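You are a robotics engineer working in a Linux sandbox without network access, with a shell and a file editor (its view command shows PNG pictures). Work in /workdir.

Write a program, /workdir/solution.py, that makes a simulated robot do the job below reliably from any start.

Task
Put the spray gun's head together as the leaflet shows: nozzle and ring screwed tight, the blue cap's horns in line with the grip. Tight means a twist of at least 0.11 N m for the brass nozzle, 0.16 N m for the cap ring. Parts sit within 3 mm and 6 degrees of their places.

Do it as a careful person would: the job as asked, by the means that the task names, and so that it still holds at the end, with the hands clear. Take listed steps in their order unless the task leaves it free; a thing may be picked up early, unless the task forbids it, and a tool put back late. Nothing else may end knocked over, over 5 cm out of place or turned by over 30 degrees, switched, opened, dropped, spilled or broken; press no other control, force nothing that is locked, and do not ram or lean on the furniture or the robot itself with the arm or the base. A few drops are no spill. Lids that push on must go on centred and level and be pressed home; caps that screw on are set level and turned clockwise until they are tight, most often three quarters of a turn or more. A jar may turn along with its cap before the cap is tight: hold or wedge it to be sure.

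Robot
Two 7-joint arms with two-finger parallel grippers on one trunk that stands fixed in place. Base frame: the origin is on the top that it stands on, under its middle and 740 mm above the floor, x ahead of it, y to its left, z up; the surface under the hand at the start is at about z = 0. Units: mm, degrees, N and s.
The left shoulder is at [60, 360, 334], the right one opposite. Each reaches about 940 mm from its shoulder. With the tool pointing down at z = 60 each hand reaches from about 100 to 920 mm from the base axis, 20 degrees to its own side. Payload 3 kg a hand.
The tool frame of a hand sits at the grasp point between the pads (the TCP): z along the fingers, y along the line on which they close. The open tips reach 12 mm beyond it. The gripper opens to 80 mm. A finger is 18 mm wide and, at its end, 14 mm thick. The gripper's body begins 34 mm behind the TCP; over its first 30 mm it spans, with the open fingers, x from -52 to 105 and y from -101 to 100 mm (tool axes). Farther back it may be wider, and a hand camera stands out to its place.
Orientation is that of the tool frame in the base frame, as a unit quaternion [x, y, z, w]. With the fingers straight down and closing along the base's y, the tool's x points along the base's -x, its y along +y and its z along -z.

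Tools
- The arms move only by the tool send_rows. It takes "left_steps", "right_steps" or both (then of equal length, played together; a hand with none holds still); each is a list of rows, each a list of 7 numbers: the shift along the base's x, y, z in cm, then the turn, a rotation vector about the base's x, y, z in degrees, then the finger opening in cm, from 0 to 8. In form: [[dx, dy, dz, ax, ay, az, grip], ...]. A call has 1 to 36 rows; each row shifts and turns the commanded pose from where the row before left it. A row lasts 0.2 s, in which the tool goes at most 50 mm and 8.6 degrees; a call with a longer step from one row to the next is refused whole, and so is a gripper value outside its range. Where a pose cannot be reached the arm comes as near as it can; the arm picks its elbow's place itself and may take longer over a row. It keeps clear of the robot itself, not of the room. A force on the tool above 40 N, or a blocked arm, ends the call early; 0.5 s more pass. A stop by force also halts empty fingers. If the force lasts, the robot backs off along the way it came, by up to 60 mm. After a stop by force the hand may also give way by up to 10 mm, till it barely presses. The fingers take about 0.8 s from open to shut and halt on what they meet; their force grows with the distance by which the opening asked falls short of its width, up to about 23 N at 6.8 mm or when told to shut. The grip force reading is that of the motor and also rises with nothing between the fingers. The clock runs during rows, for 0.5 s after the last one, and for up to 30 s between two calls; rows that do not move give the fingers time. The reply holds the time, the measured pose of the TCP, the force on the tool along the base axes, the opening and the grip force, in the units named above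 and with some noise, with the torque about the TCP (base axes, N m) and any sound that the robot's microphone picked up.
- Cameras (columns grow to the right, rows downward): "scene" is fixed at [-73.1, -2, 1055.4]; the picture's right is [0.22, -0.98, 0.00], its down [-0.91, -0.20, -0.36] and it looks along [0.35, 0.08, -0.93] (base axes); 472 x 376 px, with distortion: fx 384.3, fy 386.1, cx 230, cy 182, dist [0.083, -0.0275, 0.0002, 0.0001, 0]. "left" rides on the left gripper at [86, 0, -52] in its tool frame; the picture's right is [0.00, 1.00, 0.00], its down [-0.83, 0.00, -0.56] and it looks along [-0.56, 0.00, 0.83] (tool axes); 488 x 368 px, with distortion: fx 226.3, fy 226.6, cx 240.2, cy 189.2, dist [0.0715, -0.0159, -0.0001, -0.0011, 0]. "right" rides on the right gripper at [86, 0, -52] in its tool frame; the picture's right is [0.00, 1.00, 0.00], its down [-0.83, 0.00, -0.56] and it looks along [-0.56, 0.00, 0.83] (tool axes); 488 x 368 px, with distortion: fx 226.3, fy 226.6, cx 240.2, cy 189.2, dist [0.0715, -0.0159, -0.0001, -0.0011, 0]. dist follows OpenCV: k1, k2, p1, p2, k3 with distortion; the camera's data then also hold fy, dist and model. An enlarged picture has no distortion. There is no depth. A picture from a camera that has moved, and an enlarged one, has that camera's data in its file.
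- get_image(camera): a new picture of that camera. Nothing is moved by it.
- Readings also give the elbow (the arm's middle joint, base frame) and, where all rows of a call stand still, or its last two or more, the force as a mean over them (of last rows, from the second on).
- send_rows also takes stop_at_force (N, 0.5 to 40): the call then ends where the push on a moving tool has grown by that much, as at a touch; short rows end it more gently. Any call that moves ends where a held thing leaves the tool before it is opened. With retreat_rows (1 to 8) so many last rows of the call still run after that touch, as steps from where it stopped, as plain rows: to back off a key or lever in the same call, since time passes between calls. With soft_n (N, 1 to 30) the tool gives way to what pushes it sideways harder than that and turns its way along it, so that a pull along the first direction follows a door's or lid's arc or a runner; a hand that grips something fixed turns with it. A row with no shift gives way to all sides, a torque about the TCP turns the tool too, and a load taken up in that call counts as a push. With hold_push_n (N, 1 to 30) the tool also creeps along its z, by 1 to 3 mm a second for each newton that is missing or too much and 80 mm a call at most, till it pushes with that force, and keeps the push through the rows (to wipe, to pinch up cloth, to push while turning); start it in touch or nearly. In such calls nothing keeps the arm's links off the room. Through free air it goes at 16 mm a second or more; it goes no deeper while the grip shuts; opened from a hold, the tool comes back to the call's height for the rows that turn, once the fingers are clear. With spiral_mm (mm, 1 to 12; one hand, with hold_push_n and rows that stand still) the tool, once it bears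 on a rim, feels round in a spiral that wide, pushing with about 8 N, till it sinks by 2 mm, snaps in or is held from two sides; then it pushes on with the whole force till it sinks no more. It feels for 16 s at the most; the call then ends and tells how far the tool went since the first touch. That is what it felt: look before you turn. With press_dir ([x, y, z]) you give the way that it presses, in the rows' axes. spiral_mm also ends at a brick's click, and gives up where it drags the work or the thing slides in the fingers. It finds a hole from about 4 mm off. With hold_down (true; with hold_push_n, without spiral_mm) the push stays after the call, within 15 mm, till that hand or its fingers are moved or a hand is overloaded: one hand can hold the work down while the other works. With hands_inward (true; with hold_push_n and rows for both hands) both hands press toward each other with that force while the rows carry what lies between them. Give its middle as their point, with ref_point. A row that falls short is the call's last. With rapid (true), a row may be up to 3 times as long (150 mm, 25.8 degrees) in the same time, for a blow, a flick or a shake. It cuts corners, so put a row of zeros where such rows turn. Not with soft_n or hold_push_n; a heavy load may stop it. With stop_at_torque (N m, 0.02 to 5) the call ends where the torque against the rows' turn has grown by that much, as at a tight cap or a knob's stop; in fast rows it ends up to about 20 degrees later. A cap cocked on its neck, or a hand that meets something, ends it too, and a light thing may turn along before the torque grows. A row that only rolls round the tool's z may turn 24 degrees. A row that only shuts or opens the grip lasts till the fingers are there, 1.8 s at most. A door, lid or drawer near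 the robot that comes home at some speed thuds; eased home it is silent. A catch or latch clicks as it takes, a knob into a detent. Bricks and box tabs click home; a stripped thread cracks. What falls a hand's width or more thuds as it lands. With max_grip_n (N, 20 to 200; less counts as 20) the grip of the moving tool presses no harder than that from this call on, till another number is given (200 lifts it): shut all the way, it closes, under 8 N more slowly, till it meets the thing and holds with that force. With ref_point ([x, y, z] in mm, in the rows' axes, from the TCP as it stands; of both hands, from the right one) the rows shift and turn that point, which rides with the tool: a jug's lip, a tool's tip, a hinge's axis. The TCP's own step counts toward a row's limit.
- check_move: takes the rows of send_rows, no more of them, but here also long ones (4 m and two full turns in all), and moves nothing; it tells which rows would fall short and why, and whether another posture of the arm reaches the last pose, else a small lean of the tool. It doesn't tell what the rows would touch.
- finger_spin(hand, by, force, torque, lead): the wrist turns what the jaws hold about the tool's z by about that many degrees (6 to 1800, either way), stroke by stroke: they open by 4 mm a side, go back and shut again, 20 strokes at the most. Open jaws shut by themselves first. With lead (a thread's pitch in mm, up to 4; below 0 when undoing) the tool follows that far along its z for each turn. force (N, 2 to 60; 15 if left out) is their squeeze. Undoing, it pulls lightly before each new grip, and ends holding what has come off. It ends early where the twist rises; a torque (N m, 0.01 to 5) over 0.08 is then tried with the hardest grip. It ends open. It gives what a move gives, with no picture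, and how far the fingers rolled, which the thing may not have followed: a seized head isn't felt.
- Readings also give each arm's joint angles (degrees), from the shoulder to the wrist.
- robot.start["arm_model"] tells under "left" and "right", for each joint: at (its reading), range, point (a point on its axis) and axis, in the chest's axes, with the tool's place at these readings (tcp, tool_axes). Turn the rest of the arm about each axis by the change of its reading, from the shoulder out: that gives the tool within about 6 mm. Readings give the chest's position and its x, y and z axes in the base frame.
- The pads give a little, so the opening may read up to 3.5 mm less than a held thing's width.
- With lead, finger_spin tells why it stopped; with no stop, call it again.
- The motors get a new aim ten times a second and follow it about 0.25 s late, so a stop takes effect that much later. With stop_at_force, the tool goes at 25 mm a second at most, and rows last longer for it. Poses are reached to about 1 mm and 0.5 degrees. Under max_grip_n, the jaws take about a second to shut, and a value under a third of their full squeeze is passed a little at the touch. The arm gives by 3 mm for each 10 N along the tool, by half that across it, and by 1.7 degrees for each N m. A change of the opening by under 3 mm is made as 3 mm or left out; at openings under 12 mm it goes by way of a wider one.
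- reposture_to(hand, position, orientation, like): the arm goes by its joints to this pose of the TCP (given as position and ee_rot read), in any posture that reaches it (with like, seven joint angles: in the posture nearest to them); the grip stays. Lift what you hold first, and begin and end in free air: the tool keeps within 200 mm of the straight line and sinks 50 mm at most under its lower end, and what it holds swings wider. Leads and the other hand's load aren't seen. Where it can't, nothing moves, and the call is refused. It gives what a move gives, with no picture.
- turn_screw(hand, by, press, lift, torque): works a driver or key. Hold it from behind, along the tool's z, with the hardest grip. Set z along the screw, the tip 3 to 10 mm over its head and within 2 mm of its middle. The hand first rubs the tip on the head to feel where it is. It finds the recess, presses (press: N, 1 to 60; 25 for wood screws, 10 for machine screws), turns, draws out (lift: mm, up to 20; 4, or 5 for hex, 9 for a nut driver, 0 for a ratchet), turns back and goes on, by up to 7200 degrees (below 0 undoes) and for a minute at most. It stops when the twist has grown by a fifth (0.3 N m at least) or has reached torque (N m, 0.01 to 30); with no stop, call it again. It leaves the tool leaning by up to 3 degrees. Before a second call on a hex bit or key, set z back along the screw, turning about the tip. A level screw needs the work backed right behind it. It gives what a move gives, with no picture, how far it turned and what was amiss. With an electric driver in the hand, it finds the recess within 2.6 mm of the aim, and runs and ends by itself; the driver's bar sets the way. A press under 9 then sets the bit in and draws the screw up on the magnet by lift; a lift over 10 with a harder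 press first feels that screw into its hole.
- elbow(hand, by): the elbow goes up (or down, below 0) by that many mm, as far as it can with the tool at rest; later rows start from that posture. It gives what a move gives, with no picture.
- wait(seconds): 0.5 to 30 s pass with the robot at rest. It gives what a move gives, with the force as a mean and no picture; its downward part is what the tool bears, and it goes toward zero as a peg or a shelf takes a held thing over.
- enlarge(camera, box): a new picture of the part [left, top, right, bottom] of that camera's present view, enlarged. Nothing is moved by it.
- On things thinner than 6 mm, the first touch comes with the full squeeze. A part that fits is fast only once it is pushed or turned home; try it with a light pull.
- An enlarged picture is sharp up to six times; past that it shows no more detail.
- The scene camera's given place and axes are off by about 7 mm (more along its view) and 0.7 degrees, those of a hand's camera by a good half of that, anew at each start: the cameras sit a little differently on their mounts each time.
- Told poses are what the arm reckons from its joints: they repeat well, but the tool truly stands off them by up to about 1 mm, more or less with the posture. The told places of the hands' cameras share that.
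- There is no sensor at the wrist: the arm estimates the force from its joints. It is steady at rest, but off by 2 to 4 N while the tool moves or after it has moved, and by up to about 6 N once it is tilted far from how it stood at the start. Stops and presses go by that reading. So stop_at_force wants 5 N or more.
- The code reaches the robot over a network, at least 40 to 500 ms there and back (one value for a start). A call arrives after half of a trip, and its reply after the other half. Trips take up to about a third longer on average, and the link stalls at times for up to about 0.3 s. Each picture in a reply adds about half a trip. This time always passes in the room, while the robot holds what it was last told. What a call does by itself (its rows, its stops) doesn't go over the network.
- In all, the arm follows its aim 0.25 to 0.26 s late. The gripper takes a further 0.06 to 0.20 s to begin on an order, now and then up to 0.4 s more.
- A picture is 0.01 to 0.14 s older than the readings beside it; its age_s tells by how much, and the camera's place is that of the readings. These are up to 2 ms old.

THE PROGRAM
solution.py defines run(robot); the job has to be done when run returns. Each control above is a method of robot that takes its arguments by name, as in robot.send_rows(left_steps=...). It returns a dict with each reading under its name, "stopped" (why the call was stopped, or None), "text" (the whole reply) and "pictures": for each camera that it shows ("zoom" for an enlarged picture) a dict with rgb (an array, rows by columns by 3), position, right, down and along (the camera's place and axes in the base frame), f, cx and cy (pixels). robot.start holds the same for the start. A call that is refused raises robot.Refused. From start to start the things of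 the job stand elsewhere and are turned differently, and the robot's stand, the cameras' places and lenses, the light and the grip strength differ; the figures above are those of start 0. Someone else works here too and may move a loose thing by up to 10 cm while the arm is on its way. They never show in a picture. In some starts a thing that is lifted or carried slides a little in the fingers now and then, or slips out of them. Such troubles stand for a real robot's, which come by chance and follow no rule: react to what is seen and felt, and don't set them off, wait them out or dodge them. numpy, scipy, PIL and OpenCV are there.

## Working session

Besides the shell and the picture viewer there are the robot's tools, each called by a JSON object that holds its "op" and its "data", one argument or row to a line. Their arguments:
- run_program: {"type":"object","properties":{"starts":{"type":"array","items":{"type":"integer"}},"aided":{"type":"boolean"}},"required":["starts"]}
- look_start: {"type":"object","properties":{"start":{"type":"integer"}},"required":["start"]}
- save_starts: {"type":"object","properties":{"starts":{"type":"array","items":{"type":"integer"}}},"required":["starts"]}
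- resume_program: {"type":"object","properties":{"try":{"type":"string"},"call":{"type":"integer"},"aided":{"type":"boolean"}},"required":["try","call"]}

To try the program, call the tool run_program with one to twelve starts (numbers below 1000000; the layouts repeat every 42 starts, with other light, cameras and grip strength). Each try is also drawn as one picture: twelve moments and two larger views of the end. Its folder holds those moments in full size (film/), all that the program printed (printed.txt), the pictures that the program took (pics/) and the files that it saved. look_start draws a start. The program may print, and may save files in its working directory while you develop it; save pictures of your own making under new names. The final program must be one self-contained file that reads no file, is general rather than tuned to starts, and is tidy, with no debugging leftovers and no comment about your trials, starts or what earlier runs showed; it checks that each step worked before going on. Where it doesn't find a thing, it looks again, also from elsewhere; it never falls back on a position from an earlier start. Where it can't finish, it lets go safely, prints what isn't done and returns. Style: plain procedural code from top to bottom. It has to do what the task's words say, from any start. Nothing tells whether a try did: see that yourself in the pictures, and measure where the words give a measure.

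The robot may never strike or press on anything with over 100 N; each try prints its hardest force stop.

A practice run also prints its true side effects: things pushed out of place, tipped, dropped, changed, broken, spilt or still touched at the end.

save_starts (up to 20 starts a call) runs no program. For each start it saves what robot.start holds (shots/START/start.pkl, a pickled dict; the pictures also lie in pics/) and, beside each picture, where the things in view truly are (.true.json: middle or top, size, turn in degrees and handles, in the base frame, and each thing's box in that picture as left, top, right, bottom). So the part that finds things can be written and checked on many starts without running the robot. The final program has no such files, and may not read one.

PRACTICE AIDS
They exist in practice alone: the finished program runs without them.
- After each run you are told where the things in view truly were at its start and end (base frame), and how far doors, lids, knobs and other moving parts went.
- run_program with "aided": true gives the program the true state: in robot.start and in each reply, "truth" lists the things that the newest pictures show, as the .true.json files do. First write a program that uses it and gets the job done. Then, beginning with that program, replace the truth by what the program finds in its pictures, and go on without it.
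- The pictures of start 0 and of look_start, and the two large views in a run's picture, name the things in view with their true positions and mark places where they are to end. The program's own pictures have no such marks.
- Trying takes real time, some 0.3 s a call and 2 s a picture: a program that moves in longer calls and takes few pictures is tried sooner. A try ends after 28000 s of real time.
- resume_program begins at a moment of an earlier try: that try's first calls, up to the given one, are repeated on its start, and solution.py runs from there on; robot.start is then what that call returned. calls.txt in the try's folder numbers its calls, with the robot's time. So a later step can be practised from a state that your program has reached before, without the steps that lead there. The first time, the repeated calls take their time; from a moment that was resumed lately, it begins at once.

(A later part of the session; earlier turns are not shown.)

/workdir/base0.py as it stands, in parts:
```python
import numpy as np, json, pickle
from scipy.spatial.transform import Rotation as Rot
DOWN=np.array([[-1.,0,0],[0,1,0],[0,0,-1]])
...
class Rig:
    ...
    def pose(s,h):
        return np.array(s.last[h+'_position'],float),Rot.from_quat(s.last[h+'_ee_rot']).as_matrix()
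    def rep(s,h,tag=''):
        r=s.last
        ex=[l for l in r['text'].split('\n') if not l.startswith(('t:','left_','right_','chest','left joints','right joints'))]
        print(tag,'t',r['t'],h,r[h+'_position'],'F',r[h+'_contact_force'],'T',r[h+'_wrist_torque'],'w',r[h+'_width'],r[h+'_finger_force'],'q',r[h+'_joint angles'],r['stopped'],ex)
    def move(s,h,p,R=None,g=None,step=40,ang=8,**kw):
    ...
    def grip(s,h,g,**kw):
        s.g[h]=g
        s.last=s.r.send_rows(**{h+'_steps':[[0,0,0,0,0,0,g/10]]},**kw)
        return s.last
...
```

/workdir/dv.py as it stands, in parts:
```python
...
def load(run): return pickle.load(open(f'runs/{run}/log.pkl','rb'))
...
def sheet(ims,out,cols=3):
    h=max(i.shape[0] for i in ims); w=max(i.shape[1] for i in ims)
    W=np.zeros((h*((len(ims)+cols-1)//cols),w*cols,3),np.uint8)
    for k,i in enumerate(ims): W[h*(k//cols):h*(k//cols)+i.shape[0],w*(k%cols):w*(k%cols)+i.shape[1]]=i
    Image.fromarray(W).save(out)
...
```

View /workdir/pics/m1.png

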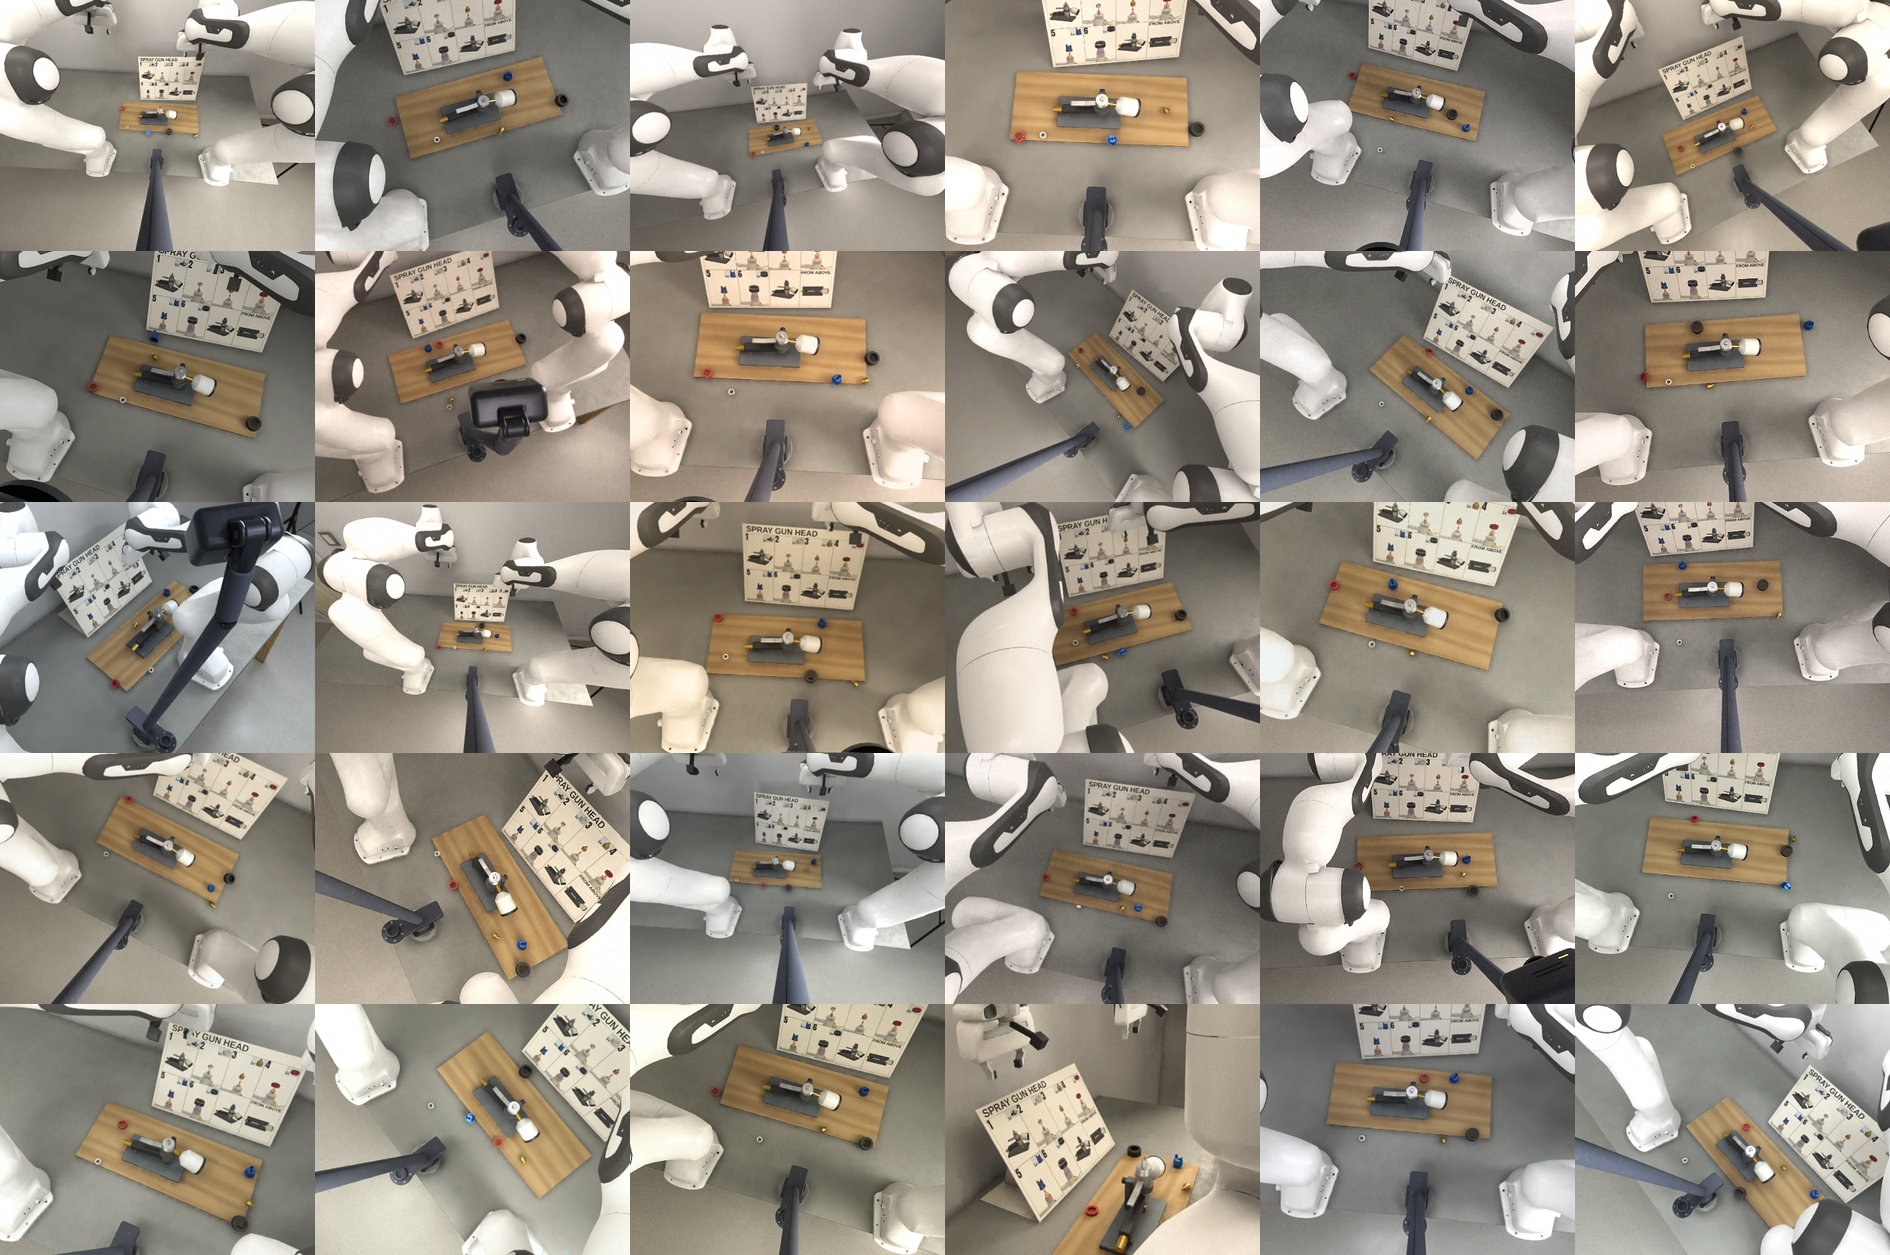

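```bash
mkdir -p /workdir/src; cd /workdir/src; cat > a_head.py <<'E'
"""Assemble the spray gun's head: seal, nozzle, baffle, air cap, cap ring.

Lengths are in mm, angles in degrees. A pose is a pair (position, rotation matrix)
in the base frame. A part's own frame has its origin in the middle of its lower
face and z along its axis.
"""
import itertools
from types import SimpleNamespace

import cv2
import numpy as np
from scipy.spatial.transform import Rotation

HANDS = ("left", "right")
EX, EY, EZ = np.eye(3)
DOWN = np.diag([-1.0, 1.0, -1.0])


class Trouble(Exception):
    """A step did not work out; the text says which."""


# ---------------------------------------------------------------- geometry

def unit(v):
    v = np.asarray(v, float)
    return v / np.maximum(np.linalg.norm(v, axis=-1, keepdims=True), 1e-9)


def turn(rotvec):
    return Rotation.from_rotvec(rotvec, degrees=True).as_matrix()


def rotvec(matrix):
    return Rotation.from_matrix(matrix).as_rotvec(degrees=True)


def angle(a, b):
    return np.degrees(np.arccos(np.clip(np.sum(unit(a) * unit(b), -1), -1, 1)))


def swing(a, b):
    """The shortest rotation that takes direction a to direction b."""
    normal = np.cross(a, b)
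    if np.linalg.norm(normal) < 1e-6:
        normal = np.cross(a, [0.6, 0.48, 0.64])
    return turn(unit(normal) * angle(a, b))


def compose(a, b):
    return a[0] + a[1] @ b[0], a[1] @ b[1]


def inverse(a):
    return -a[1].T @ a[0], a[1].T


def shifted(pose, shift):
    return pose[0] + shift, pose[1]


def leaning(yaw, lean):
    """Fingers down, turned by yaw; a positive lean lowers the camera's side."""
    return turn(EZ * yaw) @ DOWN @ turn(-EY * lean)

E
cat > b_arm.py <<'E'

# ---------------------------------------------------------------- arm and room model

def box_balls(low, high, radius):
    """Balls (x, y, z, radius) that line the inside of a box."""
    low, high = np.minimum(low, high) + radius, np.maximum(low, high) - radius
    counts = np.ceil((high - low) / (1.8 * radius)).astype(int) + 1
    return np.array([[*(low + (high - low) * np.array(i) / np.maximum(counts - 1, 1)), radius]
                     for i in itertools.product(*map(range, counts))
                     if any(k in (0, n - 1) for k, n in zip(i, counts))])


def line_balls(a, b, radius):
    count = int(np.linalg.norm(np.subtract(b, a)) / radius) + 2
    return np.c_[np.linspace(a, b, count), np.full(count, radius)]


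HAND_BALLS = np.vstack([
    box_balls((-32, -102, -100), (32, 102, -35), 13), box_balls((-53, -17, -85), (-30, 17, -41), 9),
    [[94, 0, -64, 23], [0, 75, -125, 32], [0, -75, -125, 32]], line_balls((35, 0, -95), (80, 0, -72), 12),
    line_balls((0, 0, -130), (0, 0, -170), 47)])
PAD_BALLS = box_balls((-9, 0, -9), (9, 14, 12), 3.5)
SHANK_BALLS = box_balls((-10.5, 9, -37), (10.5, 27, -12), 7)


def finger_balls(width):
    one = np.vstack([PAD_BALLS, SHANK_BALLS]) + [0, width / 2, 0, 0]
    return np.vstack([one, one * [1, -1, 1, 1]])


def place_balls(balls, position, rotation):
    """Balls carried by one pose or by a stack of poses."""
    centres = balls[:, :3] @ np.swapaxes(rotation, -1, -2) + np.asarray(position)[..., None, :]
    return np.concatenate([centres, np.broadcast_to(balls[:, 3:], centres.shape[:-1] + (1,))], -1)


def make_arm(start, hand):
    """The arm's joints, and balls that cover its links, at the readings of the start."""
    told = start["arm_model"][hand]
    chest, axes = np.array(start["chest position"]), np.array(start["chest axes"]).T
    point = np.array(told["point"]) @ axes.T + chest
    axis = unit(np.array(told["axis"]) @ axes.T)
    tool = np.array(told["tcp"]) @ axes.T + chest, Rotation.from_matrix(axes @ np.array(told["tool_axes"]).T).as_matrix()
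    shoulder, elbow, wrist = point[1], point[3], point[4]
    along = axis[4] * np.sign(axis[4] @ (wrist - elbow))
    aside = axis[5]
    links = {
        1: np.vstack([line_balls(shoulder - 65 * axis[1], shoulder + 65 * axis[1], 62),
                      line_balls(shoulder, point[2] - 60 * unit(point[2] - shoulder), 62)]),
        2: line_balls(elbow - 55 * axis[3], elbow + 55 * axis[3], 58),
        4: np.vstack([line_balls(wrist - 350 * along, wrist - 210 * along, 58),
                      line_balls(wrist - 190 * along + 65 * aside, wrist + 85 * aside, 42),
                      line_balls(wrist, wrist + 45 * aside, 55)]),
        5: line_balls(tool[0] - 190 * tool[1][:, 2], tool[0] - 245 * tool[1][:, 2], 48)}
    return SimpleNamespace(at=np.array(told["at"]), range=np.array(told["range"]), point=point, axis=axis,
                           tool=tool, links=links, foot=shoulder * [1, 1, 0])


def joint_motions(arm, joints):
    """How each link is displaced at these joint angles (a stack of them)."""
    position, rotation = np.zeros((len(joints), 3)), np.tile(np.eye(3), (len(joints), 1, 1))
    motions = []
    for j in range(7):
        step = turn((joints[:, j, None] - arm.at[j]) * arm.axis[j])
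        position = position + np.einsum("nij,nj->ni", rotation, arm.point[j] - step @ arm.point[j])
        rotation = rotation @ step
        motions.append((position, rotation))
    return motions


def tool_poses(arm, motions):
    position, rotation = motions[6]
    return position + rotation @ arm.tool[0], rotation @ arm.tool[1]


def solve_joints(arm, positions, rotations, joints, rounds=40, centring=0.25):
    """Damped least squares from the given joints; also tells which poses were reached."""
    joints = np.array(joints, float)
    low, high = arm.range.T + [[3], [-3]]
    for k in range(rounds + 1):
        motions = joint_motions(arm, joints)
        position, rotation = tool_poses(arm, motions)
        error = np.c_[(positions - position) / 300, np.radians(rotvec(rotations @ rotation.transpose(0, 2, 1)))]
        if k == rounds:
            return joints, np.linalg.norm(error, axis=1) < 0.005
        axes = np.stack([m[1] @ a for m, a in zip(motions, arm.axis)], 1)
        points = np.stack([m[0] + m[1] @ p for m, p in zip(motions, arm.point)], 1)
        jacobian_t = np.concatenate([np.cross(axes, position[:, None] - points) / 300, axes], 2)
        jacobian = jacobian_t.transpose(0, 2, 1)
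        away = np.clip(1 - (joints - low) / 35, 0, 1) ** 2 - np.clip(1 - (high - joints) / 35, 0, 1) ** 2
        bias = away * (centring if k < rounds - 6 else 0.0)
        wanted = error - np.einsum("nij,nj->ni", jacobian, bias)
        step = bias + (jacobian_t @ np.linalg.solve(jacobian @ jacobian_t + 0.002 * np.eye(6), wanted[..., None]))[..., 0]
        step *= np.minimum(1, 0.5 / np.maximum(np.abs(step).max(1, keepdims=True), 1e-9))
        joints = np.clip(joints + np.degrees(step), low, high)


def link_balls(arm, motions):
    return np.concatenate([place_balls(balls, *motions[j]) for j, balls in arm.links.items()], 1)


def box_distance(points, low, high):
    over = np.maximum(np.subtract(low, points), points - high)
    return np.linalg.norm(np.maximum(over, 0), axis=-1) + np.minimum(over.max(-1), 0)


def rod_distance(points, a, b, radius):
    """Distance to a flat-ended cylinder from a to b."""
    length = np.linalg.norm(np.subtract(b, a))
    axis = np.subtract(b, a) / length
    offset = points - a
    along = offset @ axis
    radial = np.sqrt(np.maximum(np.sum(offset ** 2, -1) - along ** 2, 0)) - radius
    axial = np.abs(along - length / 2) - length / 2
    return np.hypot(np.maximum(radial, 0), np.maximum(axial, 0)) + np.minimum(np.maximum(radial, axial), 0)


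def solids_distance(points, solids):
    """Distance to the nearest of some boxes (low, high) and cylinders (a, b, radius)."""
    return np.min([(box_distance if len(s) == 2 else rod_distance)(points, *s) for s in solids], 0)


def local(points, pose):
    return (points - pose[0]) @ pose[1]


# The gun's frame: origin in the middle of the head's face, y toward the grip.
HEAD_HEIGHT = 147.0
GUN_SOLIDS = [((0, 0, -130), (0, 0, 0), 19), ((0, 0, -64), (0, 0, -44), 27), ((-9, 15, -60), (9, 107, -24)),
              ((-17, 0, -130), (17, 180, -68)), ((0, -15, -30), (0, -46, -38), 9), ((0, -46, -38), (0, -128, -58), 32),
              ((15, -14, -130), (58, 14, -40)), ((-52, -58, -140), (52, 138, -120))]
MAST_SOLIDS = [((0, 0, 0), (0, 0, 45), 45), ((-60, -28, 0), (68, 28, 100)), ((-15, 0, 0), (-15, 0, 1100), 32)]
BOARD_SIZE = np.array([230.0, 560.0, 9.0])
# The leaflet's frame: origin in the middle of its lower edge, z up its face, x into it.
LEAFLET_SIZE = np.array([420.0, 297.0])
LEAFLET_LEAN = 27.0


def foot_solids(arm):
    return [(arm.foot, arm.foot + 330 * EZ, 68), (arm.foot + [-155, -98, 0], arm.foot + [72, 98, 70])]


def ground_gap(w, balls):
    """Least distance of the balls from the table and the work board."""
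    points = balls[..., :3]
    gap = points[..., 2]
    if w.board is not None:
        gap = np.minimum(gap, box_distance(local(points, w.board), -BOARD_SIZE / 2, BOARD_SIZE / 2))
    return (gap - balls[..., 3]).min(-1)


def gun_gap(w, balls):
    if w.gun is None:
        return (balls[..., 2] - balls[..., 3]).min(-1) - 200
    stack = ((0, 0, 0), (0, 0, w.stack_top), w.stack_radius)
    return (solids_distance(local(balls[..., :3], w.gun), GUN_SOLIDS + [stack]) - balls[..., 3]).min(-1)


def room_gap(w, balls):
    """Least distance of the balls from the mast, the leaflet and the wall behind it."""
    points = balls[..., :3]
    gap = np.minimum(solids_distance(points, MAST_SOLIDS), points[..., 0] + 330)
    if w.leaflet is None:
        gap = np.minimum(gap, box_distance(points, (380, -900, 0), (900, 900, 275)))
    else:
        half, height = LEAFLET_SIZE[0] / 2 + 10, LEAFLET_SIZE[1] + 8
        gap = np.minimum(gap, box_distance(local(points, w.leaflet), (-3, -half, -150), (200, half, height)))
        gap = np.minimum(gap, w.leaflet[0][0] + 270 - points[..., 0])
    return (gap - balls[..., 3]).min(-1)


def balls_gap(a, b):
    apart = np.sum(a[..., :3] ** 2, -1)[..., None] + np.sum(b[..., :3] ** 2, -1)[..., None, :] \
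        - 2 * a[..., :3] @ np.swapaxes(b[..., :3], -1, -2)
    return (np.sqrt(np.maximum(apart, 0)) - a[..., 3:] - b[..., None, :, 3]).min((-1, -2))


def joints_of(w, hand):
    return np.array(w.reading[hand + "_joint angles"])


def arm_balls(w, hand, joints):
    arm = w.arms[hand]
    motions = joint_motions(arm, joints[None])
    return np.vstack([link_balls(arm, motions)[0], place_balls(HAND_BALLS, *tool_poses(arm, motions))[0]])


def other(hand):
    return HANDS[1 - HANDS.index(hand)]


def posture_slack(w, hand, joints, extra=None, other_joints=None):
    """By how much postures clear everything, beyond the margins kept.

    The balls in extra (fingers, a held part) ride on the tool.
    """
    arm = w.arms[hand]
    motions = joint_motions(arm, joints)
    tool = tool_poses(arm, motions)
    links, body = link_balls(arm, motions), place_balls(HAND_BALLS, *tool)
    slack = [ground_gap(w, links) - 20, gun_gap(w, links) - 15, room_gap(w, links) - 15, room_gap(w, body) - 8]
    if extra is not None:
        body = np.concatenate([body, place_balls(extra, *tool)], 1)
        slack += [ground_gap(w, body) - 35, gun_gap(w, body) - 14, room_gap(w, body) - 14]
    upper, lower = links[:, :len(arm.links[1])], links[:, -len(arm.links[5]) - 3:]
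    front = np.concatenate([lower, body], 1)
    feet = foot_solids(arm) + foot_solids(w.arms[other(hand)])
    slack.append((solids_distance(front[..., :3], feet) - front[..., 3]).min(-1) - 22)
    slack.append(balls_gap(front, upper) - 22)
    partner = arm_balls(w, other(hand), joints_of(w, other(hand)) if other_joints is None else other_joints)
    slack.append(balls_gap(np.concatenate([links, body[:, ::3]], 1), partner[::2]) - 45)
    return np.min(slack, 0)


def limit_margin(arm, joints):
    return np.minimum(joints - arm.range[:, 0], arm.range[:, 1] - joints)


def rest_joints(hand):
    return np.array([-40.0, -30, 0, 125, 0, 85, -40])


def postures(w, hand, poses):
    """Several tries at joint angles for each pose: joints, the pose's index, a cost."""
    arm = w.arms[hand]
    inward = -np.sign(arm.foot[1])
    seeds, owners = [], []
    for index, (position, rotation) in enumerate(poses):
        wrist = position - 207 * rotation[:, 2] - arm.foot
        heading = inward * np.degrees(np.arctan2(wrist[1], wrist[0]))
        for swivel, roll in itertools.product((-55, 0, 55), (-130, 30)):
            seeds.append([heading - swivel, 10 if np.hypot(*wrist[:2]) > 450 else -20, swivel, 125, 0, 60, roll])
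            owners.append(index)
    owners = np.array(owners)
    positions, rotations = np.array([p[0] for p in poses]), np.array([p[1] for p in poses])
    joints, reached = solve_joints(arm, positions[owners], rotations[owners], seeds)
    joints, owners = joints[reached], owners[reached]
    tight = np.clip(1 - limit_margin(arm, joints) / 30, 0, 1) ** 2
    return joints, owners, 10 * tight.sum(1) + np.abs(joints[:, [2, 4]]).sum(1) / 60


def way_is_free(w, hand, a, b, extra):
    count = int(np.abs(b - a).max() / 2.5) + 2
    slack = posture_slack(w, hand, np.linspace(a, b, count), extra)
    return slack.min() >= min(0, slack[0] - 1, slack[-1] - 1)


def joint_route(w, hand, goal, extra):
    """Postures that lead from the present one to the goal, straight between them."""
    arm, start = w.arms[hand], joints_of(w, hand)
    if way_is_free(w, hand, start, goal, extra):
        return [goal]
    nodes = [start, goal]
    position, rotation = tool_poses(arm, joint_motions(arm, np.array(nodes)))
    for height in (0.0, 260.0, 340.0, 420.0):
        raised = np.c_[position[:, :2], np.maximum(position[:, 2] + 50, height)]
        joints, reached = solve_joints(arm, raised, rotation, nodes[:2], 15)
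        nodes += list(joints[reached])
    for end in (start, goal):
        nodes += [np.r_[end[0] + 0.7 * end[2], -20, 0, 115, 0, 85, end[6]]]
    spread = np.random.default_rng(0).normal(size=(60, 7)) * [25, 15, 20, 15, 20, 20, 20]
    nodes += list(np.clip(np.linspace(nodes[-2], nodes[-1], 60) + spread, *(arm.range.T + [[8], [-8]])))
    nodes = np.array(nodes)
    nodes = nodes[np.r_[True, True, posture_slack(w, hand, nodes[2:], extra) > 0]]
    length = np.linalg.norm((nodes[:, None] - nodes) * [1, 1, 1, 1, 0.5, 0.5, 0.2], axis=2) + 15
    checked = set()
    for _ in range(150):
        total, before = dijkstra(np.where(np.isfinite(length), length, 0), indices=1, return_predecessors=True)
        if not np.isfinite(total[0]):
            break
        route = [0]
        while route[-1] != 1:
            route.append(before[route[-1]])
        for leg in zip(route, route[1:]):
            if leg not in checked and not way_is_free(w, hand, nodes[leg[0]], nodes[leg[1]], extra):
                length[leg] = length[leg[::-1]] = np.inf
                break
            checked.add(leg)
        else:
            return list(nodes[route[1:]])
    return None

E
sed -i 's/^from scipy.spatial.transform import Rotation/from scipy.sparse.csgraph import dijkstra\nfrom scipy.spatial.transform import Rotation/' a_head.py
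cd ..; cat > t1.py <<'E'
import pickle,time
exec(open('src/a_head.py').read()+open('src/b_arm.py').read())
s=pickle.load(open('shots/0/start.pkl','rb'))
w=SimpleNamespace(arms={h:make_arm(s,h) for h in HANDS},reading=dict(s),board=(np.array([280,100,4.5]),np.eye(3)),gun=(np.array([260,95,147.]),np.eye(3)),stack_top=29,stack_radius=6,
  leaflet=(np.array([441,10,0.]),turn(EZ*-4)@turn(EY*27)))
L=pickle.load(open('runs/007_start0/log.pkl','rb'))
for l in L[5:]:
    for h in ('right',):
        q=np.array([l['state'][h+'_joint angles']]); p,R=tool_poses(w.arms[h],joint_motions(w.arms[h],q))
        print((p[0]-l['state'][h+'_position']).round(1),rotvec(R[0]@Rotation.from_quat(l['state'][h+'_ee_rot']).as_matrix().T).round(2), posture_slack(w,h,q,None,rest_joints('left')).round())
print(len(HAND_BALLS),len(finger_balls(20)),{k:len(v) for k,v in w.arms['left'].links.items()})
print('refused self',posture_slack(w,'left',np.array([[51.6, -81.5, -50.0, 173.7, -49.5, 85.7, 24.2],[53.7, -5.7, -62.2, 174.0, -30.1, 10.0, 21.3]]),None,rest_joints('right')))
for h in HANDS: print(tool_poses(w.arms[h],joint_motions(w.arms[h],rest_joints(h)[None])))
for h in HANDS:
  for name,P in (('seal',[126,202,14]),('head',[260,95,175])):
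   for lean in ((0,) if name=='seal' else (0,45,60,-45,-70,-90)):
    t=time.time()
    poses=[(np.array(P,float),leaning(y,lean)) for y in range(-180,180,15)]
    q,o,c=postures(w,h,poses)
    sl=posture_slack(w,h,q,None,rest_joints(h)) if len(q) else np.zeros(0)
    g=gun_gap(w,place_balls(HAND_BALLS,np.array([p[0] for p in poses]),np.array([p[1] for p in poses])))
    print(h,name,lean,' '.join(f"{-180+15*i}:{c[(o==i)&(sl>0)].min():.0f}" for i in range(24) if ((o==i)&(sl>0)).any() and g[i]>4),round(time.time()-t,2))
E
python3 t1.py
```

```text
[0.1 0.3 0.4] [0.08 0.01 0.07] [196.]
[0.1 0.3 0.3] [0.08 0.01 0.07] [196.]
[ 0.5 -0.2  0. ] [ 0.04 -0.05 -0.09] [106.]
[0.3 0.2 0. ] [0.1  0.   0.08] [51.]
[ 0.3  0.2 -0.3] [-0.01  0.   -0.02] [-28.]
[ 0.3  0.2 -0.3] [-0.01  0.   -0.02] [-28.]
[ 0.2 -0.   0.2] [-0.03  0.1  -0.02] [-56.]
[ 0.2 -0.   0.2] [-0.03  0.1  -0.02] [-56.]
[0.6 0.4 0.5] [-0.01 -0.1   0.1 ] [-14.]
[0.6 0.4 0.5] [-0.01 -0.1   0.1 ] [-14.]
[0.4 0.3 0.4] [0.07 0.01 0.06] [43.]
[0.4 0.3 0.4] [0.07 0.01 0.06] [43.]
[ 0.2 -0.1  0.1] [-0.    0.03 -0.06] [48.]
[ 0.2 -0.1  0.1] [-0.    0.03 -0.06] [48.]
97 84 {1: 10, 2: 3, 4: 12, 5: 3}
refused self [-7.16270063 21.82507747]
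(array([[359.80983814, 611.60399098, 490.67746744]]), array([[[-9.99999997e-01, -7.48491294e-05, -1.18401939e-07],
        [-7.48491324e-05,  9.99999997e-01,  2.60433469e-05],
        [ 1.16452617e-07,  2.60433557e-05, -1.00000000e+00]]]))
(array([[ 359.83845746, -611.39245246,  490.59559146]]), array([[[-9.99999997e-01, -4.30106389e-05,  7.07453948e-05],
        [-4.30019003e-05,  9.99999991e-01,  1.23518662e-04],
        [-7.07507068e-05,  1.23515620e-04, -9.99999990e-01]]]))
left seal 0  0.04
left head 0 -180:6 -165:6 -150:6 -135:6 -120:6 -105:6 -90:6 -75:6 -60:6 -45:6 -30:6 -15:6 0:6 15:6 30:6 45:6 60:6 75:6 90:6 105:6 120:6 135:6 150:6 165:6 0.06
left head 45 -180:1 -165:1 -150:2 -135:4 -120:7 -75:10 -15:18 30:7 45:4 60:9 75:6 90:2 105:1 120:0 135:0 150:0 165:0 0.04
left head 60 -180:1 -165:1 -150:1 -135:3 -120:6 45:8 135:0 150:0 165:0 0.04
left head -45 -180:10 -165:7 -150:4 -135:2 -120:1 -105:1 -90:0 -75:0 -60:0 -45:0 -30:0 -15:0 0:1 15:1 30:2 45:4 60:7 105:10 150:10 165:7 0.04
left head -70 -180:9 -135:1 -120:1 -105:1 -90:0 -75:0 -60:0 -45:0 -30:0 -15:0 0:1 15:1 30:1 45:2 60:5 75:9 90:9 0.05
left head -90 45:1 0.05
right seal 0  0.05
right head 0 -180:0 -165:0 -150:0 -135:0 -120:0 -105:1 -90:2 -75:2 -60:4 -45:2 -30:1 -15:0 0:0 15:0 30:0 45:0 60:0 75:0 90:0 105:0 120:0 135:0 150:0 165:0 0.05
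right head 45 -180:1 -165:1 -150:0 -135:0 -120:0 -105:0 -90:1 30:8 45:10 75:6 90:2 105:2 120:1 135:1 150:1 165:1 0.04
right head 60 -180:1 -165:1 -150:0 -135:0 -120:0 135:1 150:1 165:1 0.04
right head -45 -180:1 -165:2 -150:2 -135:2 -105:6 -90:2 -75:2 -60:1 -45:1 -30:1 -15:1 0:1 15:0 30:0 45:0 60:0 75:1 90:1 165:1 0.05
right head -70 -135:5 -90:4 -75:2 -60:2 -45:1 -30:1 -15:1 0:1 15:1 30:0 45:0 60:0 75:1 0.05
right head -90 45:0 150:2 0.05
```

```bash
cd /workdir; sed -i 's/    return np.min(slack, 0)/    w.slack = np.array(slack).T\n    return np.min(slack, 0)/' src/b_arm.py; cat > t1.py <<'E'
import pickle,time
exec(open('src/a_head.py').read()+open('src/b_arm.py').read())
np.set_printoptions(suppress=True,linewidth=200)
s=pickle.load(open('shots/0/start.pkl','rb'))
w=SimpleNamespace(arms={h:make_arm(s,h) for h in HANDS},reading=dict(s),board=(np.array([280,100,4.5]),np.eye(3)),gun=(np.array([260,95,147.]),np.eye(3)),stack_top=29,stack_radius=6,
  leaflet=(np.array([441,10,0.]),turn(EZ*-4)@turn(EY*27)))
L=pickle.load(open('runs/007_start0/log.pkl','rb'))
print('ground gun room roombody feet upper partner')
for l in L[9:15:2]:
        h='right';q=np.array([l['state'][h+'_joint angles']]); posture_slack(w,h,q,None,rest_joints('left')); print(w.slack.round(),l['state']['right_elbow'])
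q=np.array([[38.2, 1.7, 40.4, 165.5, -4.6, 13.2, -6.9]]);posture_slack(w,h,q,None,rest_joints('left')); print(w.slack.round())
poses=[(np.array([126,202,14.]),leaning(y,0)) for y in range(-180,180,45)]
for h in HANDS:
  q,o,c=postures(w,h,poses)
  if len(q):
    posture_slack(w,h,q,None,rest_joints(h))
    for i in range(len(q)): print(h,-180+45*o[i],q[i].round(),w.slack[i].round())
E
python3 t1.py | head -60
```

```text
ground gun room roombody feet upper partner
[[246. 186. -28.  22. 106.  47. 166.]] [-113.0, -285.1, 601.1]
[[252. 176. -56. 144. 144. 241.  65.]] [-83.7, -194.0, 576.0]
[[252. 176. -14. 151. 162. 231.  84.]] [-1.0, -236.1, 630.0]
[[203. 131.  16.  -8. 113.  77. 176.]]
left -135 [ 106.   18.  -15.  168.  137.    7. -181.] [131.  86.  14. 124. -43.  27. 217.]
left -90 [  29.   18.   15.  168. -137.    7.   91.] [131.   7. 148. 122. -37.  27. 338.]
left 0 [ 98.  18. -11. 166. 142.   5. -54.] [131.  86.  21.  73. -43.  35. 215.]
left 45 [-157.  -18. -161.  168. -134.    8. -139.] [131.   6. 148.  77. -43.  22. 348.]
left 45 [ 98.  18. -10. 166. 142.   5.  -9.] [131.  86.  21.  77. -43.  35. 215.]
left 90 [  36.   18.   11.  166. -142.    5.  -82.] [131.  11. 139.  68. -15.  34. 325.]
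left 90 [130.  20. -32. 171. 127.  13.  61.] [131.  86.  16.  68. -15.   7. 235.]
left 90 [129.  20. -31. 171. 128.  13.  60.] [131.  86.  14.  68. -15.   8. 233.]
left 135 [  36.   18.   11.  166. -142.    5.  -37.] [131.  11. 139.  77. -16.  34. 325.]
left 135 [-55. -20. 151. 170. 129.  12. 103.] [131.  86.  12.  77. -16.  11. 230.]
left 135 [-55. -20. 151. 170. 129.  12. 103.] [131.  86.  12.  77. -16.  11. 230.]
left 135 [-55. -20. 151. 170. 129.  12. 103.] [131.  86.  12.  77. -16.  11. 230.]
right -180 [ 119.   43.  -33.  118.   45.   31. -126.] [131.  86. -98.  73. -43. 321. -21.]
right -180 [  95.   36.  -10.  121.   15.   24. -107.] [131.  86. -29.  73. -43. 316. -21.]
right -180 [  87.   36.   -3.  121.    5.   23. -100.] [131.  81. -17.  73. -43. 315. -21.]
right -180 [ 68.  37.  14. 121. -20.  25. -82.] [131.  56.  13.  73. -43. 311. -21.]
right -180 [ 57.  39.  23. 120. -33.  27. -74.] [131.  45.  30.  73. -43. 308. -21.]
right -180 [ 35.  51.  46. 117. -60.  40. -59.] [131.  29.  52.  73. -43. 287. -21.]
right -135 [ 112.   40.  -26.  119.   37.   28. -167.] [131.  86. -88. 124. -43. 319. -21.]
right -135 [  87.   36.   -3.  121.    5.   23. -145.] [131.  81. -17. 124. -43. 315. -21.]
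right -135 [  82.   36.    1.  121.   -2.   23. -141.] [131.  75. -12. 124. -43. 315. -21.]
right -135 [  61.   38.   20.  120.  -29.   26. -122.] [131.  49.  24. 124. -43. 309. -21.]
right -135 [  51.   42.   30.  119.  -41.   30. -114.] [131.  39.  38. 124. -43. 303. -21.]
right -135 [  31.   55.   51.  116.  -66.   45. -101.] [131.  27.  56. 124. -43. 283. -21.]
right -90 [  77.   36.    5.  121.   -8.   23. -181.] [131.  68.  -6. 122. -37. 314. -21.]
right -90 [  73.   36.   10.  121.  -14.   24. -177.] [131.  63.   3. 122. -37. 313. -21.]
right -90 [  44.   45.   36.  118.  -49.   33. -154.] [131.  34.  45. 122. -37. 295. -21.]
right -45 [  31.   55.   51.  116.  -66.   44. -191.] [131.  27.  56.  77. -37. 283. -21.]
right -45 [131.  51. -46. 117.  60.  40.  90.] [131.  86. -62.  77. -37. 324. -21.]
right -45 [  30.   57.   52.  116.  -67.   46. -191.] [131.  26.  57.  77. -37. 282. -21.]
right -45 [125.  46. -39. 117.  52.  35.  95.] [131.  86. -79.  77. -37. 322. -21.]
right -45 [  26.   61.   57.  115.  -72.   50. -189.] [131.  25.  59.  77. -37. 280. -21.]
right -45 [123.  45. -37. 118.  50.  34.  96.] [131.  86. -83.  77. -37. 322. -21.]
right 0 [121.  44. -35. 118.  48.  33.  52.] [131.  86. -88.  73. -43. 322. -21.]
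right 0 [ 89.  36.  -5. 121.   8.  23.  78.] [131.  84. -18.  73. -43. 315. -21.]
right 0 [ 76.  36.   6. 121.  -9.  23.  90.] [131.  67.  -4.  73. -43. 314. -21.]
right 45 [132.  52. -47. 116.  61.  41.  -0.] [131.  86. -59.  77. -43. 324. -21.]
right 45 [115.  41. -29. 119.  40.  30.  11.] [131.  86. -96.  77. -43. 320. -21.]
right 45 [105.  38. -19. 120.  28.  26.  19.] [131.  86. -66.  77. -43. 317. -21.]
right 45 [ 84.  36.  -1. 121.   1.  23.  38.] [131.  78. -15.  77. -43. 315. -21.]
right 45 [ 79.  36.   4. 121.  -6.  23.  42.] [131.  71.  -9.  77. -43. 315. -21.]
right 45 [ 54.  41.  27. 119. -38.  29.  64.] [131.  42.  34.  77. -43. 307. -21.]
right 90 [130.  50. -44. 117.  58.  39. -44.] [131.  86. -67.  68. -15. 324. -21.]
right 90 [109.  39. -23. 120.  33.  27. -29.] [131.  86. -79.  68. -15. 318. -21.]
right 90 [ 99.  37. -14. 121.  20.  25. -20.] [131.  86. -43.  68. -15. 316. -21.]
right 90 [ 79.  36.   3. 121.  -5.  23.  -3.] [131.  72.  -9.  68. -15. 315. -21.]
right 90 [ 71.  36.  10. 121. -15.  24.   4.] [131.  61.   5.  68. -15. 312. -21.]
right 90 [ 47.  43.  33. 118. -45.  32.  24.] [131.  36.  42.  68. -15. 299. -21.]
right 135 [125.  46. -39. 117.  52.  35. -86.] [131.  86. -78.  77. -16. 323. -21.]
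right 135 [102.  38. -16. 120.  24.  25. -68.] [131.  86. -55.  77. -16. 317. -21.]
right 135 [ 93.  36.  -8. 121.  12.  24. -60.] [131.  86. -21.  77. -16. 315. -21.]
right 135 [ 74.  36.   9. 121. -13.  24. -43.] [131.  64.   0.  77. -16. 313. -21.]
right 135 [ 64.  38.  17. 120. -25.  25. -35.] [131.  53.  19.  77. -16. 310. -21.]
right 135 [ 41.  47.  40. 117. -53.  36. -17.] [131.  32.  47.  77. -16. 292. -21.]
```

```bash
cd /workdir/src; cat > c_fit.py <<'E'

# ---------------------------------------------------------------- shapes and their edges in a picture

def make_shape(outline, rims, blocks=(), lines=(), round_=True):
    """A turned body with the closed outline [(radius, z), ...], plus convex blocks.

    rims are the corners of the outline that show as circles, lines further straight edges.
    """
    outline = np.array(outline, float)
    height, radius = outline[:, 1].max(), outline[:, 0].max()
    bottom = outline[:, 1].min()
    solid = np.zeros((int((height - bottom) * 10) + 21, int(radius * 10) + 21), np.uint8)
    both = np.vstack([outline, outline[::-1] * [-1, 1]]) if outline[0, 0] == 0 else outline
    cv2.fillPoly(solid, [np.int32(np.round((both - [0, bottom]) * 10 + [0, 10]))], 1)
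    lines, planes, hull = list(lines), [], []
    for corners in blocks:
        planes.append(ConvexHull(corners).equations)
        hull += list(corners)
        for k in range(4):
            lines += [(corners[k], corners[k + 4]), (corners[k + 4], corners[(k + 1) % 4 + 4])]
    around = np.radians(np.arange(0, 360, 15))
    hull = np.array(hull + [(r * np.cos(a), r * np.sin(a), z)
                            for r, z in outline[ConvexHull(np.vstack([outline, outline * [-1, 1]])).vertices % len(outline)]
                            for a in around])
    return SimpleNamespace(outline=outline, rims=outline[list(rims)], solid=cv2.erode(solid, np.ones((5, 5), np.uint8)),
                           bottom=bottom, planes=planes, lines=np.array(lines, float).reshape(-1, 2, 3),
                           hull=np.unique(hull.round(2), axis=0), radius=radius, height=hull[:, 2].max(), round=round_)


def horn(side):
    return np.array([(x, side * y, z) for z, inner, outer in ((24.0, 6.0, 12.4), (36.0, 9.4, 12.2))
                     for x, y in ((-3.7, inner), (3.7, inner), (3.7, outer), (-3.7, outer))])


SHAPES = {
    "seal": make_shape([(6.4, 0), (9, 0), (9, 8.6), (8.6, 9), (6.8, 9), (6.4, 8.6)], (0, 1, 2, 5)),
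    "nozzle": make_shape([(0, 16), (6.2, 10), (6.2, 0), (9.5, 0), (9.5, 10.6), (9, 11), (1.9, 21.7), (1.7, 24), (0, 24)],
                         (2, 3, 4, 7)),
    "baffle": make_shape([(10, 0), (15.5, 0), (15.5, 8.6), (15.1, 9), (10.6, 9), (10, 8.4)], (0, 1, 2, 5)),
    "cap": make_shape([(3.8, 22), (10.5, 19), (10.5, 0), (15.5, 0), (15.5, 3), (13, 3), (13, 23), (12.4, 24), (3.8, 24)],
                      (2, 3, 4, 5, 7, 8), (horn(1), horn(-1)), round_=False),
    "ring": make_shape([(13.5, 18), (18, 18), (18, 0), (21.3, 0), (21.3, 18.5), (20, 21), (14.2, 21), (13.5, 20.3)],
                       (2, 3, 4, 5, 7)),
    "head": make_shape([(0, -40), (18.5, -40), (18.5, -15), (17.8, -15), (17.8, -1), (16.8, 0), (5.8, 0), (5.8, 16), (4.6, 17),
                        (1.3, 17), (1.3, 24), (0.5, 29), (0, 29)], (5, 6, 8)),
}


def inside(shape, points):
    rows = np.clip((points[..., 2] - shape.bottom) * 10 + 10.5, 0, shape.solid.shape[0] - 1).astype(int)
    columns = np.minimum(np.hypot(points[..., 0], points[..., 1]) * 10 + 0.5, shape.solid.shape[1] - 1).astype(int)
    within = shape.solid[rows, columns] > 0
    for planes in shape.planes:
        within |= (points @ planes[:, :3].T + planes[:, 3]).max(-1) < -0.2
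    return within


def hidden(shape, points, eye):
    """Which points the shape hides from the eye; all in the shape's frame."""
    reach = np.r_[0.6:6:0.6, 6:50:1.5]
    return inside(shape, points[:, None] + unit(eye - points)[:, None] * reach[:, None]).any(1)


def shape_edges(shape, eye, spacing):
    """Points on the edges that the eye sees, with the edges' directions; in the shape's frame."""
    points, tangents, lines = [], [], list(shape.lines)
    for radius, z in shape.rims:
        a = np.linspace(0, 2 * np.pi, max(int(2 * np.pi * radius / spacing), 6), endpoint=False)
        points.append(np.c_[radius * np.cos(a), radius * np.sin(a), np.full_like(a, z)])
        tangents.append(np.c_[-np.sin(a), np.cos(a), 0 * a])
    distance, bearing = max(np.hypot(eye[0], eye[1]), 1e-6), np.arctan2(eye[1], eye[0])
    for (r0, z0), (r1, z1) in zip(shape.outline, shape.outline[1:]):
        if z1 - z0 > 1.5:
            grazing = (r0 + (r1 - r0) / (z1 - z0) * (eye[2] - z0)) / distance
            for a in bearing + np.arccos(grazing) * np.array([1, -1]) if abs(grazing) < 1 else ():
                lines.append([(r * np.cos(a), r * np.sin(a), z) for r, z in ((r0, z0), (r1, z1))])
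    for a, b in np.array(lines).reshape(-1, 2, 3):
        count = int(np.linalg.norm(b - a) / spacing) + 1
        points.append(a + np.outer((np.arange(count) + 0.5) / count, b - a))
        tangents.append(np.tile(unit(b - a), (count, 1)))
    points, tangents = np.vstack(points), np.vstack(tangents)
    seen = ~hidden(shape, points, eye)
    return points[seen], tangents[seen]


def behind_box(points, eye, low, high):
    """Which points a box hides from the eye."""
    way = eye - points
    way = np.where(np.abs(way) < 1e-6, 1e-6, way)
    a, b = (np.minimum(low, high) - points) / way, (np.maximum(low, high) - points) / way
    enter, leave = np.minimum(a, b).max(-1), np.maximum(a, b).min(-1)
    return (enter < leave) & (leave > 0) & (enter < 1)


def behind_fingers(view, points):
    if view.tool is None:
        return np.zeros(points.shape[:-1], bool)
    points, eye, half = local(points, view.tool), local(view.pose[0], view.tool), view.width / 2
    return np.any([behind_box(points, eye, (-x, side * (half + inner), near), (x, side * (half + outer), far))
                   for side in (1, -1)
                   for x, inner, outer, near, far in ((10.5, -0.7, 16, -10.5, 13.5), (12, 6, 30, -40, -9))], 0)


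def make_view(picture, pose, tool=None, width=80.0):
    """A picture without distortion, taken from the given camera pose."""
    rgb, focal = np.asarray(picture["rgb"]), float(picture["f"])
    lens = np.array([[focal, 0, picture["cx"]], [0, picture.get("fy", focal), picture["cy"]], [0, 0, 1]], float)
    if "dist" in picture:
        plain = lens.copy()
        plain[1, 1] = focal
        rgb = cv2.undistort(rgb, lens, np.array(picture["dist"], float), None, plain)
    return SimpleNamespace(rgb=rgb, focal=focal, centre=lens[:2, 2], pose=pose, tool=tool, width=width, slopes=None,
                           size=np.array(rgb.shape[1::-1]))


def project(view, points, pose=None):
    seen = local(np.asarray(points, float), pose or view.pose)
    return view.centre + view.focal * seen[..., :2] / np.maximum(seen[..., 2:], 1.0)


def rays(view, pixels):
    flat = (np.asarray(pixels, float) - view.centre) / view.focal
    return np.concatenate([flat, np.ones(flat.shape[:-1] + (1,))], -1) @ view.pose[1].T


def on_level(view, pixels, height):
    way = rays(view, pixels)
    return view.pose[0] + way * (height - view.pose[0][2]) / np.minimum(way[..., 2:], -1e-3)


def in_picture(view, pixels, border=3):
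    return np.all((pixels >= border) & (pixels < view.size - border), -1)


def sample(image, pixels):
    pixels = np.asarray(pixels, np.float32)
    flat = pixels.reshape(-1, pixels.shape[-2], 2)
    values = cv2.remap(image, flat, None, cv2.INTER_LINEAR, borderMode=cv2.BORDER_REPLICATE)
    return values.reshape(pixels.shape[:-1] + image.shape[2:])


def slopes(view):
    """Per pixel: the colour gradient's products xx, xy and yy, in units of a faint edge."""
    if view.slopes is None:
        smooth = cv2.GaussianBlur(np.sqrt(view.rgb.astype(np.float32) + 4), (0, 0), 1.1)
        dx, dy = cv2.Sobel(smooth, -1, 1, 0) / 8, cv2.Sobel(smooth, -1, 0, 1) / 8
        products = np.dstack([(dx * dx).sum(2), (dx * dy).sum(2), (dy * dy).sum(2)])
        view.slopes = products / max(12 * np.median(products[..., 0] + products[..., 2]), 0.005)
    return view.slopes


def across(products, normals):
    """Edge strength across the normals less that along them, and the whole strength."""
    xx, xy, yy = np.moveaxis(products, -1, 0)
    nx, ny = np.moveaxis(normals, -1, 0)
    return (xx - yy) * (nx * nx - ny * ny) + 4 * xy * nx * ny, xx + yy


def visible_edges(view, shape, pose, spacing, covers=()):
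    """Edge points (in the shape's frame) that show in the view, their pixels and normals there."""
    points, tangents = shape_edges(shape, local(view.pose[0], pose), spacing)
    world = pose[0] + points @ pose[1].T
    pixels = project(view, world)
    along = unit(project(view, world + 0.05 * tangents @ pose[1].T) - pixels)
    keep = in_picture(view, pixels) & ~behind_fingers(view, world)
    for cover, cover_pose in covers:
        keep &= ~hidden(cover, local(world, cover_pose), local(view.pose[0], cover_pose))
    return points[keep], pixels[keep], along[keep, ::-1] * [1, -1]


def match_edges(view, pixels, normals, reach):
    """For each model pixel, how far along its normal the best edge lies, and how good that is."""
    steps = np.arange(-np.ceil(reach) - 1, np.ceil(reach) + 1.1, 0.5)
    strength, whole = across(sample(slopes(view), pixels[:, None] + normals[:, None] * steps[:, None]), normals[:, None])
    quality = np.maximum(strength, 0) ** 2 / (whole + 1e-6) / (whole + 1)
    peak = np.zeros_like(quality, bool)
    peak[:, 1:-1] = (strength[:, 1:-1] >= strength[:, :-2]) & (strength[:, 1:-1] > strength[:, 2:])
    merit = peak * quality * np.maximum(strength, 0) ** 0.15 * np.exp(-0.5 * (steps / (0.7 * reach)) ** 2)
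    rows, best = np.arange(len(pixels)), np.clip(merit.argmax(1), 1, len(steps) - 2)
    before, at, after = (strength[rows, best + k] for k in (-1, 0, 1))
    offset = steps[best] + 0.25 * np.clip((after - before) / np.maximum(2 * at - before - after, 1e-6), -1, 1)
    return offset, quality[rows, best] * peak[rows, best]


def fit_edges(staging, spread, reaches=(3.0, 2.0, 1.2, 0.8, 0.5, 0.4), covers=()):
    """Adjust some numbers till the shapes' edges lie on those of the pictures.

    staging(numbers) lists (view, camera pose, shape, pose); the numbers start at zero and are
    trusted to about spread. Returns them and, per entry, the share of edges that was found.
    """
    spread = np.asarray(spread, float)
    numbers = np.zeros(len(spread))
    for reach in reaches:
        matches, shares = [], []
        for view, camera, shape, pose in staging(numbers):
            slopes(view)
            view = SimpleNamespace(**{**vars(view), "pose": camera})
            points, pixels, normals = visible_edges(view, shape, pose, 0.8, covers)
            if len(points) < 10:
                return numbers, np.zeros(1)
            scale = view.focal / np.linalg.norm(pose[0] - camera[0])
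            offset, quality = match_edges(view, pixels, normals, max(reach * scale, 2.0))
            matches.append((points, pixels + normals * offset[:, None], normals, quality, max(0.4 * reach * scale, 0.7)))
            shares.append(np.mean(quality * (np.abs(offset) < max(0.4 * scale, 1.3))))

        def misses(values):
            return np.concatenate([np.sum((project(view, pose[0] + m[0] @ pose[1].T, camera) - m[1]) * m[2], 1) / m[4]
                                   for (view, camera, _, pose), m in zip(staging(values), matches)])

        miss = misses(numbers)
        jacobian = np.stack([(misses(numbers + 0.01 * e) - miss) / 0.01 for e in np.eye(len(numbers))], 1)
        quality, step = np.concatenate([m[3] for m in matches]), np.zeros(len(numbers))
        for _ in range(6):
            weighted = jacobian.T * quality / (1 + (miss + jacobian @ step) ** 2) / 4
            step = -np.linalg.solve(weighted @ jacobian + np.diag(spread ** -2), weighted @ miss + numbers / spread ** 2)
        numbers = numbers + step
    return numbers, np.array(shares)


def nudged(pose, numbers, pivot=0.0):
    """The pose shifted by numbers[:3] and turned by numbers[3:] about its own axes, at a height on its z."""
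    rotation = pose[1] @ turn(numbers[3:6])
    return pose[0] + numbers[:3] + pivot * (pose[1][:, 2] - rotation[:, 2]), rotation


def fit_pose(views, shape, pose, shift=(10, 10, 10), tilt=15.0, covers=(), **options):
    """Refine a pose from the edges in the views; returns it and the share of edges found."""
    def staging(numbers):
        return [(view, view.pose, shape, nudged(pose, numbers, shape.height / 2)) for view in views]

    numbers, shares = fit_edges(staging, [*shift, tilt, tilt, 0.01 if shape.round else 20], covers=covers, **options)
    return nudged(pose, numbers, shape.height / 2), shares.mean()

E
sed -i 's/^from scipy.spatial.transform import Rotation/from scipy.spatial import ConvexHull\nfrom scipy.spatial.transform import Rotation/' a_head.py
cd ..; cat > lib.py <<'E'
import pickle,time,glob,os
for f in sorted(glob.glob('/workdir/src/[a-y]_*.py')): exec(compile(open(f).read(),f,'exec'))
np.set_printoptions(suppress=True,linewidth=200,precision=2)
from dv import sheet
def told_pose(pic): return np.array(pic['position'],float),Rotation.from_matrix(np.array([pic['right'],pic['down'],pic['along']]).T).as_matrix()
def draw(view,items,s=1,camera=None):
    im=cv2.resize(view.rgb,None,fx=s,fy=s,interpolation=cv2.INTER_CUBIC)
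    v=SimpleNamespace(**{**vars(view),'pose':camera or view.pose})
    for shape,pose in items:
        _,px,n=visible_edges(v,shape,pose,0.8)
        for p in (px+.5)*s-.5: cv2.circle(im,tuple(np.int32(p*16)),int(14),(0,255,0),-1,cv2.LINE_AA,4)
    return im
E
cat > t2.py <<'E'
from lib import *
L=pickle.load(open('runs/007_start0/log.pkl','rb'))
views=[make_view(L[i]['pic'],told_pose(L[i]['pic'])) for i in (10,11,13,15,17)]
cam0=np.zeros(6); H=np.array([259.8,94.9,147.])
# rough camera offset in camera frame from the needle tip
from scipy.optimize import least_squares
obs=[(240,333),(228,238),(261,209),(300,239),(263,268)]
def r(x): return np.r_[np.concatenate([project(v,x[6:]+[0,0,29],compose(v.pose,(x[:3],turn(x[3:6]))))-o for v,o in zip(views,obs)]),x[:3]/4,x[3:6]/.4]
x0=least_squares(r,np.r_[cam0,H]).x; print(x0)
def staging(n):
    x=x0+n
    return [(v,compose(v.pose,(x[:3],turn(x[3:6]))),SHAPES['head'],(x[6:],np.eye(3))) for v in views]
t=time.time();n,sh=fit_edges(staging,[4,4,4,.4,.4,.4,10,10,10]); print(x0+n,sh,time.time()-t)
sheet([draw(v,[(s,p)],1,c) for v,c,s,p in staging(n)],'pics/m3.png')
E
python3 t2.py
```

```text
[ -2.98   6.07   0.97   0.04   0.18  -0.21 259.78  95.22 149.6 ]
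[ -2.83   1.16  13.71  -0.5    0.21  -0.16 259.77  95.41 144.57] [0.53 0.68 0.76 0.79 0.74] 0.17370820045471191
```

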